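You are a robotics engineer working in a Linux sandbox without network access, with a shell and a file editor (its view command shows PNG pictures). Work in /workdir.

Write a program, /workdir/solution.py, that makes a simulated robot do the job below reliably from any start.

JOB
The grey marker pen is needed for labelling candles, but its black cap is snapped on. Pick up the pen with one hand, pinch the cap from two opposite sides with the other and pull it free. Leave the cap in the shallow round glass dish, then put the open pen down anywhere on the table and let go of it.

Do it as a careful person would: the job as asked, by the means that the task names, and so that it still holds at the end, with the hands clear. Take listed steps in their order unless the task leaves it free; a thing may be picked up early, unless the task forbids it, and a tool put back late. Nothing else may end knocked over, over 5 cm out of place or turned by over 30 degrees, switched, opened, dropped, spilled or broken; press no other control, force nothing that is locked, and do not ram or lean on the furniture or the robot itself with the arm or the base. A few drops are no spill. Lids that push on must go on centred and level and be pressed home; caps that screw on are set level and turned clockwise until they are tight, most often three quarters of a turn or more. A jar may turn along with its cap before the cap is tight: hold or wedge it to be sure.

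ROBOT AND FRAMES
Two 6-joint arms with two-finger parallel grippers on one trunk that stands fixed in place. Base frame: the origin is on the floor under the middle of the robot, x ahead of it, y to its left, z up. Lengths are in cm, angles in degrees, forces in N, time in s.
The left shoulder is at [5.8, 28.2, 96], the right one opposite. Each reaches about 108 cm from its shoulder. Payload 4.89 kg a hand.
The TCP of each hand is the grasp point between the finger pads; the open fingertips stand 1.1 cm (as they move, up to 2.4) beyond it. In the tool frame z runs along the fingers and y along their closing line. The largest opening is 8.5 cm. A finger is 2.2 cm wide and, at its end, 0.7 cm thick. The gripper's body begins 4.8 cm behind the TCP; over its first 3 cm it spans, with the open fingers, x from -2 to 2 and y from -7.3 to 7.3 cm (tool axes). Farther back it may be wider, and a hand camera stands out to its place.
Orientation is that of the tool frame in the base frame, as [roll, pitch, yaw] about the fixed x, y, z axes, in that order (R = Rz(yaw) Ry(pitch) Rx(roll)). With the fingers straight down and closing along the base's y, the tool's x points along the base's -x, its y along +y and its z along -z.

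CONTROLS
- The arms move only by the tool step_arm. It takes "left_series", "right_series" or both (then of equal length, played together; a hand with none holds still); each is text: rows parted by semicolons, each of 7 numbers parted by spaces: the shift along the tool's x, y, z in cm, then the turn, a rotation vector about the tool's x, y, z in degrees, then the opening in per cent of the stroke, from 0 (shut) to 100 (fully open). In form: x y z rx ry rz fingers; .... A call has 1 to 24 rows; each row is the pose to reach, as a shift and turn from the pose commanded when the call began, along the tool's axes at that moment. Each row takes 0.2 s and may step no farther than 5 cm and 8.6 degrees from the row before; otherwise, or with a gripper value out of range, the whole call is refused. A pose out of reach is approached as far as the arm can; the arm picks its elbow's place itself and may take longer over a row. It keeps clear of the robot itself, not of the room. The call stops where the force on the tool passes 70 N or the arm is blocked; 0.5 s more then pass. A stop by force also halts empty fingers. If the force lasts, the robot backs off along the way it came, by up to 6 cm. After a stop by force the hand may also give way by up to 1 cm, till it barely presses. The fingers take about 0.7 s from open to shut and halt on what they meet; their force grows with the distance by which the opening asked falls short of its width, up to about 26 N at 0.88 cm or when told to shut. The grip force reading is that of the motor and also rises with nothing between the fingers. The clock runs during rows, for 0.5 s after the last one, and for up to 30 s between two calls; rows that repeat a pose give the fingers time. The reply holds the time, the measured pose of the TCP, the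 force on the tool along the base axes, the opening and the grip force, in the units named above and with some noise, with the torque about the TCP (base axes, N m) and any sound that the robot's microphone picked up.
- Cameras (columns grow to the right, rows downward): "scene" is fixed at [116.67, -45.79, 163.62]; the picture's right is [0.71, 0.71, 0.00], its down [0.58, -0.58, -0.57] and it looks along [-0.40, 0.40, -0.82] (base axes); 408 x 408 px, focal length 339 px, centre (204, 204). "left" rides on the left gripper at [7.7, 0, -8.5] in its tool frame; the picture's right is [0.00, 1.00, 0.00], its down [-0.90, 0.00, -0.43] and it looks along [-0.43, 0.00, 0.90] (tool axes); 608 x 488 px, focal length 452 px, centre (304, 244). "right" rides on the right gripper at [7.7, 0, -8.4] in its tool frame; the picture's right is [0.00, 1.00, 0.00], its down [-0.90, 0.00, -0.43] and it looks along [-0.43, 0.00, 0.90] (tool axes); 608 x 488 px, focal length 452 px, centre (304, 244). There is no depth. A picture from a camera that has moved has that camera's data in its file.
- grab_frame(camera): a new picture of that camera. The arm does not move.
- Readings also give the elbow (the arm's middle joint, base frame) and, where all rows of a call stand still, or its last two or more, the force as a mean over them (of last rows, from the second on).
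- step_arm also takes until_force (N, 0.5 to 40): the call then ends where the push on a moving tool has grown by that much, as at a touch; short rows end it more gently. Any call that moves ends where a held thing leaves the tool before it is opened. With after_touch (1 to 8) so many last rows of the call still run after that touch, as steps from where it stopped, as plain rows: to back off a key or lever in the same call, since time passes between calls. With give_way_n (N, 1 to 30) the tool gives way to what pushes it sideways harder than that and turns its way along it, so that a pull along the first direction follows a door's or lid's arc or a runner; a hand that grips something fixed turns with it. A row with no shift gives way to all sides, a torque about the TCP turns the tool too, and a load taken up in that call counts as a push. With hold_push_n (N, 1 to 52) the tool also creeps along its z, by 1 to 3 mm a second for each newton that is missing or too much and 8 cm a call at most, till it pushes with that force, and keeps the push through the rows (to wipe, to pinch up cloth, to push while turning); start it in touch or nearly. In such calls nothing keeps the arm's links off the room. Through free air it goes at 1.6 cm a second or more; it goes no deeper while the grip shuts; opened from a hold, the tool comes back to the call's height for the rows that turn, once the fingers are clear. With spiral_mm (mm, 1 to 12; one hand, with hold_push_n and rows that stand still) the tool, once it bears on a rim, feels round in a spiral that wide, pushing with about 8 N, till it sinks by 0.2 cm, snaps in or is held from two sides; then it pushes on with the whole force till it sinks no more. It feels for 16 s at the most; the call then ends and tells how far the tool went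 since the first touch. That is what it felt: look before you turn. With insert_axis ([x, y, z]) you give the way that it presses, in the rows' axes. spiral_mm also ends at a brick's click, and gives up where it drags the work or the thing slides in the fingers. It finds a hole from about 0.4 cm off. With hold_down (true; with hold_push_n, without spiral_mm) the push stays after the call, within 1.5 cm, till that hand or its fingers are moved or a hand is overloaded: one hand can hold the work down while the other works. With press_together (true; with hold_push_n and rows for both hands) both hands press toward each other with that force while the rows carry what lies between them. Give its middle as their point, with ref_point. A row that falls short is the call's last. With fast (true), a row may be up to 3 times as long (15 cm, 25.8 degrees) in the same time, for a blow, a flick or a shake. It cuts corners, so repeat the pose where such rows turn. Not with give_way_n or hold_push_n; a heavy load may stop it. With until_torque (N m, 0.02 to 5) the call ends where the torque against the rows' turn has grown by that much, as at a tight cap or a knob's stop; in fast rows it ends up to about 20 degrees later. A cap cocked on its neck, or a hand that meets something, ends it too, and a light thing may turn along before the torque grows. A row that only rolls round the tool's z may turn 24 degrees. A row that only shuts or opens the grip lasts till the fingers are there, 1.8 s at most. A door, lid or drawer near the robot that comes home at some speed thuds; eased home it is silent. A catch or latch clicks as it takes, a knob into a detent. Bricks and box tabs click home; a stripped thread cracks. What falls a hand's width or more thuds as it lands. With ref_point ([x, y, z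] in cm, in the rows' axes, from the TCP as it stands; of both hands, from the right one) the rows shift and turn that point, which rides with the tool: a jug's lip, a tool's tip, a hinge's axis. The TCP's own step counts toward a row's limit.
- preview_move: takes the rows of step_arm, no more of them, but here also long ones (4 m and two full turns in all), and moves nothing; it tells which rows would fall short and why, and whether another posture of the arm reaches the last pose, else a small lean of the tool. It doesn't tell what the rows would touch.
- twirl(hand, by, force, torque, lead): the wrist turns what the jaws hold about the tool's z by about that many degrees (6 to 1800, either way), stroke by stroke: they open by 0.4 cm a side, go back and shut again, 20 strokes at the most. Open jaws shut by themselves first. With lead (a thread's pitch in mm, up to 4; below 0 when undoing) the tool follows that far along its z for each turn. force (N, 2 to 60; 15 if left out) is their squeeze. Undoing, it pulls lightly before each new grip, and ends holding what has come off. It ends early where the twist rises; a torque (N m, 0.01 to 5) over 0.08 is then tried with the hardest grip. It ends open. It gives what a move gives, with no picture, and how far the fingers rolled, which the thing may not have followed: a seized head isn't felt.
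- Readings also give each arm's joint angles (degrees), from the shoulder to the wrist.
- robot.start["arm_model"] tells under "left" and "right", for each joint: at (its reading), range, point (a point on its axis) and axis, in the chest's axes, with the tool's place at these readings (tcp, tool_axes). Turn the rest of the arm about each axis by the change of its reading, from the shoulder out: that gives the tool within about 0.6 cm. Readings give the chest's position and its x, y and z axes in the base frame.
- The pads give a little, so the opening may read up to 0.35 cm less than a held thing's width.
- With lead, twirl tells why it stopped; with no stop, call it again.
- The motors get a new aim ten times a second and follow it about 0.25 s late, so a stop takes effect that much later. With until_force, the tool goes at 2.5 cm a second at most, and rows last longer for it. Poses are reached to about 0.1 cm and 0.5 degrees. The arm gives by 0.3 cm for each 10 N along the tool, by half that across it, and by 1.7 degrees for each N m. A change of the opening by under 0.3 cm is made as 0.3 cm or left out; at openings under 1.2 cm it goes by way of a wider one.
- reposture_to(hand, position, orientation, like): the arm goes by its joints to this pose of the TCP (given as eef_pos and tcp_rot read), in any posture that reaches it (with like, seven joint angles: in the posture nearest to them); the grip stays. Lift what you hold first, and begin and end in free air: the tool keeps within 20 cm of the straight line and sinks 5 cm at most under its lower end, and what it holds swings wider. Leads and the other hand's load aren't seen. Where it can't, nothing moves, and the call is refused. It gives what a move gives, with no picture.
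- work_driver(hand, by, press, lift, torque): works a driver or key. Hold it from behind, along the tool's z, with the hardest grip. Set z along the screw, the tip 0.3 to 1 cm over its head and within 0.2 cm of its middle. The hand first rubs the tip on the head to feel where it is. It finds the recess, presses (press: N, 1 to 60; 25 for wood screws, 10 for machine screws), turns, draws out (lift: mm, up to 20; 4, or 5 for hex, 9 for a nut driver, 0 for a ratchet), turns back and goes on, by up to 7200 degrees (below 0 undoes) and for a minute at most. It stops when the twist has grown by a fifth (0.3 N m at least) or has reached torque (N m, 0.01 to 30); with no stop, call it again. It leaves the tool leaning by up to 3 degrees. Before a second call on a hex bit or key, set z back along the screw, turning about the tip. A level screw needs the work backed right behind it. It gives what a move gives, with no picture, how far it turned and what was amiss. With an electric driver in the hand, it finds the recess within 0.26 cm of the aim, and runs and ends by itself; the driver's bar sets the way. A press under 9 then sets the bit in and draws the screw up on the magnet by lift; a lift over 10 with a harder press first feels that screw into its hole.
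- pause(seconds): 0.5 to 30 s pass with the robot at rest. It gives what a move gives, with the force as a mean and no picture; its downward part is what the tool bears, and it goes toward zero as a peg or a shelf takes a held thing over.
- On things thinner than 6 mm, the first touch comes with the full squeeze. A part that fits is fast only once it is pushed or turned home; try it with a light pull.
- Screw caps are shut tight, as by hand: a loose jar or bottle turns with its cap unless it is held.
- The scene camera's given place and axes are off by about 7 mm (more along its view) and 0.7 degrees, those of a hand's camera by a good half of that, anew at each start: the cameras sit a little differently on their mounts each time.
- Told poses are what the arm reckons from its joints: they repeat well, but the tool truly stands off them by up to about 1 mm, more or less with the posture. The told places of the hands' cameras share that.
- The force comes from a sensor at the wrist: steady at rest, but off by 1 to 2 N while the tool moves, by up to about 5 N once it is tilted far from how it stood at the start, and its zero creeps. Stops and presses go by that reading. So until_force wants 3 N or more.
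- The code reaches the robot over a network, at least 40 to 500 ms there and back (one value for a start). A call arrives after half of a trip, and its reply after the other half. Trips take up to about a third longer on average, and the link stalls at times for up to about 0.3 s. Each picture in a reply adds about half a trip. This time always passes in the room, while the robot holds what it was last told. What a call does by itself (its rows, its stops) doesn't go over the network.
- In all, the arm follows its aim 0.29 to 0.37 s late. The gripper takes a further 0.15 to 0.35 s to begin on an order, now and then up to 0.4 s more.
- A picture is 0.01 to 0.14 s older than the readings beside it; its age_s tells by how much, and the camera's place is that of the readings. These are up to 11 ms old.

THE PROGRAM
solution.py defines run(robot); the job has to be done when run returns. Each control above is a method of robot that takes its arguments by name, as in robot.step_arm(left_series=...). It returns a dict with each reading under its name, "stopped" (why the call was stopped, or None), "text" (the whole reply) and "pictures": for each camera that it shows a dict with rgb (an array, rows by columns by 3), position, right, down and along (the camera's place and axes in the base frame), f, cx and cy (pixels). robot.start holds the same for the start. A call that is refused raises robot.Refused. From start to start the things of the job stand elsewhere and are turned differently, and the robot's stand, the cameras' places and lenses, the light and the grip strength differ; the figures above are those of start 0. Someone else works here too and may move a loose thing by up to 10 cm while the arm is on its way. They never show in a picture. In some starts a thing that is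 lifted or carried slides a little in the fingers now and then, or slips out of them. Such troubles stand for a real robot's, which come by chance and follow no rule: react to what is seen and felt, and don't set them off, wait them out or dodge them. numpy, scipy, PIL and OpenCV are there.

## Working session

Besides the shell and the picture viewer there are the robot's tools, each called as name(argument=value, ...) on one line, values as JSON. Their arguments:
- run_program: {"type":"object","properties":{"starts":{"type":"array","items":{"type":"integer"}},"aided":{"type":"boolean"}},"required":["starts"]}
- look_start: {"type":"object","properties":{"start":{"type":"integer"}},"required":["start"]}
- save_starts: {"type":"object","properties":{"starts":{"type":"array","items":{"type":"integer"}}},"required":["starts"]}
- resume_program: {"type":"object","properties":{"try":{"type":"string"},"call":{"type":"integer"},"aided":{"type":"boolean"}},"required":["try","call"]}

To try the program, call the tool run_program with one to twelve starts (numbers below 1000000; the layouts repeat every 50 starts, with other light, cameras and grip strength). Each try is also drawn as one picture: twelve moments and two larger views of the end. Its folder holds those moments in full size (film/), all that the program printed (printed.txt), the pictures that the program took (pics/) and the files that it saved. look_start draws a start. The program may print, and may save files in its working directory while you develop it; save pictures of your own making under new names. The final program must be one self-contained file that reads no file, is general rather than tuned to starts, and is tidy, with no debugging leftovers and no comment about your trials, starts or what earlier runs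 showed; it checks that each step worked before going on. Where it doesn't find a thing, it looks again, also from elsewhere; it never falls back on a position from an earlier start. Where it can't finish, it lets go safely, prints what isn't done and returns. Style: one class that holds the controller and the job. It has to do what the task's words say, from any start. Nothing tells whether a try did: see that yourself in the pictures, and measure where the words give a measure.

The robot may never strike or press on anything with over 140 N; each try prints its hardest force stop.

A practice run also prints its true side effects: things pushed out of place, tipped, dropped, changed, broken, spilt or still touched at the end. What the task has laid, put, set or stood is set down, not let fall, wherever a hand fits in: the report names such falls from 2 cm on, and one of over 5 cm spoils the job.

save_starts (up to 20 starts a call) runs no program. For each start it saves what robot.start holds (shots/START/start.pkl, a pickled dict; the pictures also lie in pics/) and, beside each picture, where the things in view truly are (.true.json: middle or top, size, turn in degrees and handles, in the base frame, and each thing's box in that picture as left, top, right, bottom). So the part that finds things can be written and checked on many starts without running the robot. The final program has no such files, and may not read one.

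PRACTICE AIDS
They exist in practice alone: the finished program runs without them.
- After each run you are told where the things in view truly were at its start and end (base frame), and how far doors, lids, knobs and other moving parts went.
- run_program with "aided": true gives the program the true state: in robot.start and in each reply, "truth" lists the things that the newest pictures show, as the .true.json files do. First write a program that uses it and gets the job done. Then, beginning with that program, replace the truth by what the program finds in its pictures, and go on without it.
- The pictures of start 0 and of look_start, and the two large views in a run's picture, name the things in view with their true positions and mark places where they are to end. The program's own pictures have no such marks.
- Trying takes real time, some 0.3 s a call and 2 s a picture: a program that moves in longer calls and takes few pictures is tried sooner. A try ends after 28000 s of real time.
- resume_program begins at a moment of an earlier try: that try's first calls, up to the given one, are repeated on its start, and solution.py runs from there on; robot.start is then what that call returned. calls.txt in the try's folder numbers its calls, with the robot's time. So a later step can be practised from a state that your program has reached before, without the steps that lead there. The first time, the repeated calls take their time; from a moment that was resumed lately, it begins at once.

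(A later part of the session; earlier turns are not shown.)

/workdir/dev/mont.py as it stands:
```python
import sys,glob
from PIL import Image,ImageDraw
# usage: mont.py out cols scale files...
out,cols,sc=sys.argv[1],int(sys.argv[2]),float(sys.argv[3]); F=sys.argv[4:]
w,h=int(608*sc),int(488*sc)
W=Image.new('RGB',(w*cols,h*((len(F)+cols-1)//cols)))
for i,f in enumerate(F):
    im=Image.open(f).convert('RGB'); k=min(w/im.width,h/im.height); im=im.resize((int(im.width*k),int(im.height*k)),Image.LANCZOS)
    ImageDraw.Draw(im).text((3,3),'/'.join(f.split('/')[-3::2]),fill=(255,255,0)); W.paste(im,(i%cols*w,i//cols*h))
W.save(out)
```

View /workdir/runs/018_start8/film.png

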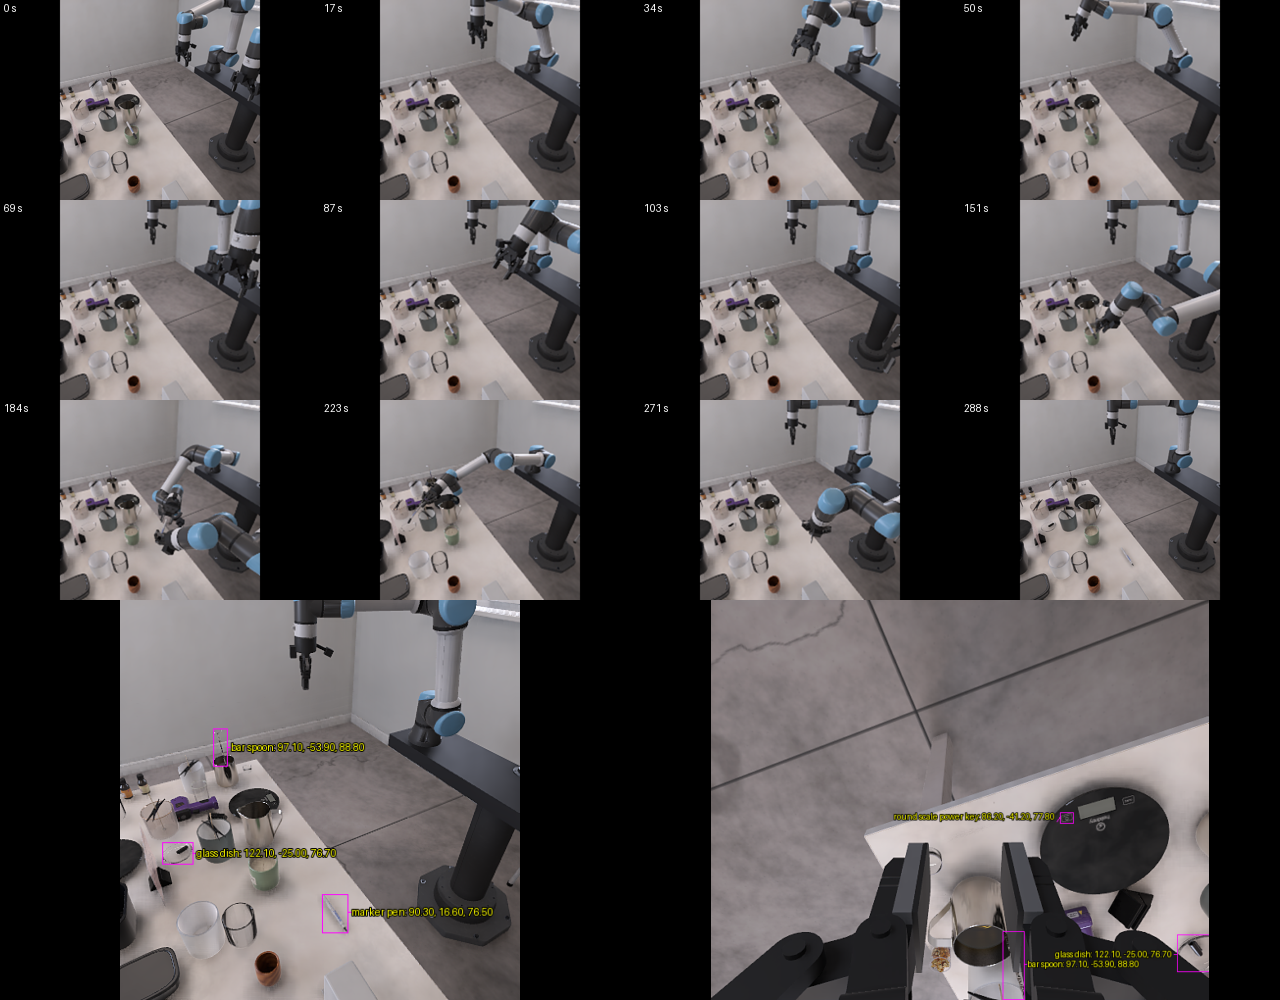

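```bash
cd /workdir; ls runs/018_start8/film; ls runs/018_start8/pics | grep png | tail -9;  python3 dev/mont.py /tmp/m.png 3 0.75 $(ls runs/018_start8/pics/*.png | tail -8 | head -7) $(ls runs/018_start0/pics/*.png | tail -6 | head -5)
```

```text
00_0s.png
01_17s.png
02_34s.png
03_50s.png
04_69s.png
05_87s.png
06_103s.png
07_151s.png
08_184s.png
09_223s.png
10_271s.png
11_288s.png
111_left.png
118_left.png
120_left.png
131_right.png
134_right.png
152_right.png
164_left.png
166_left.png
187_scene.png
```

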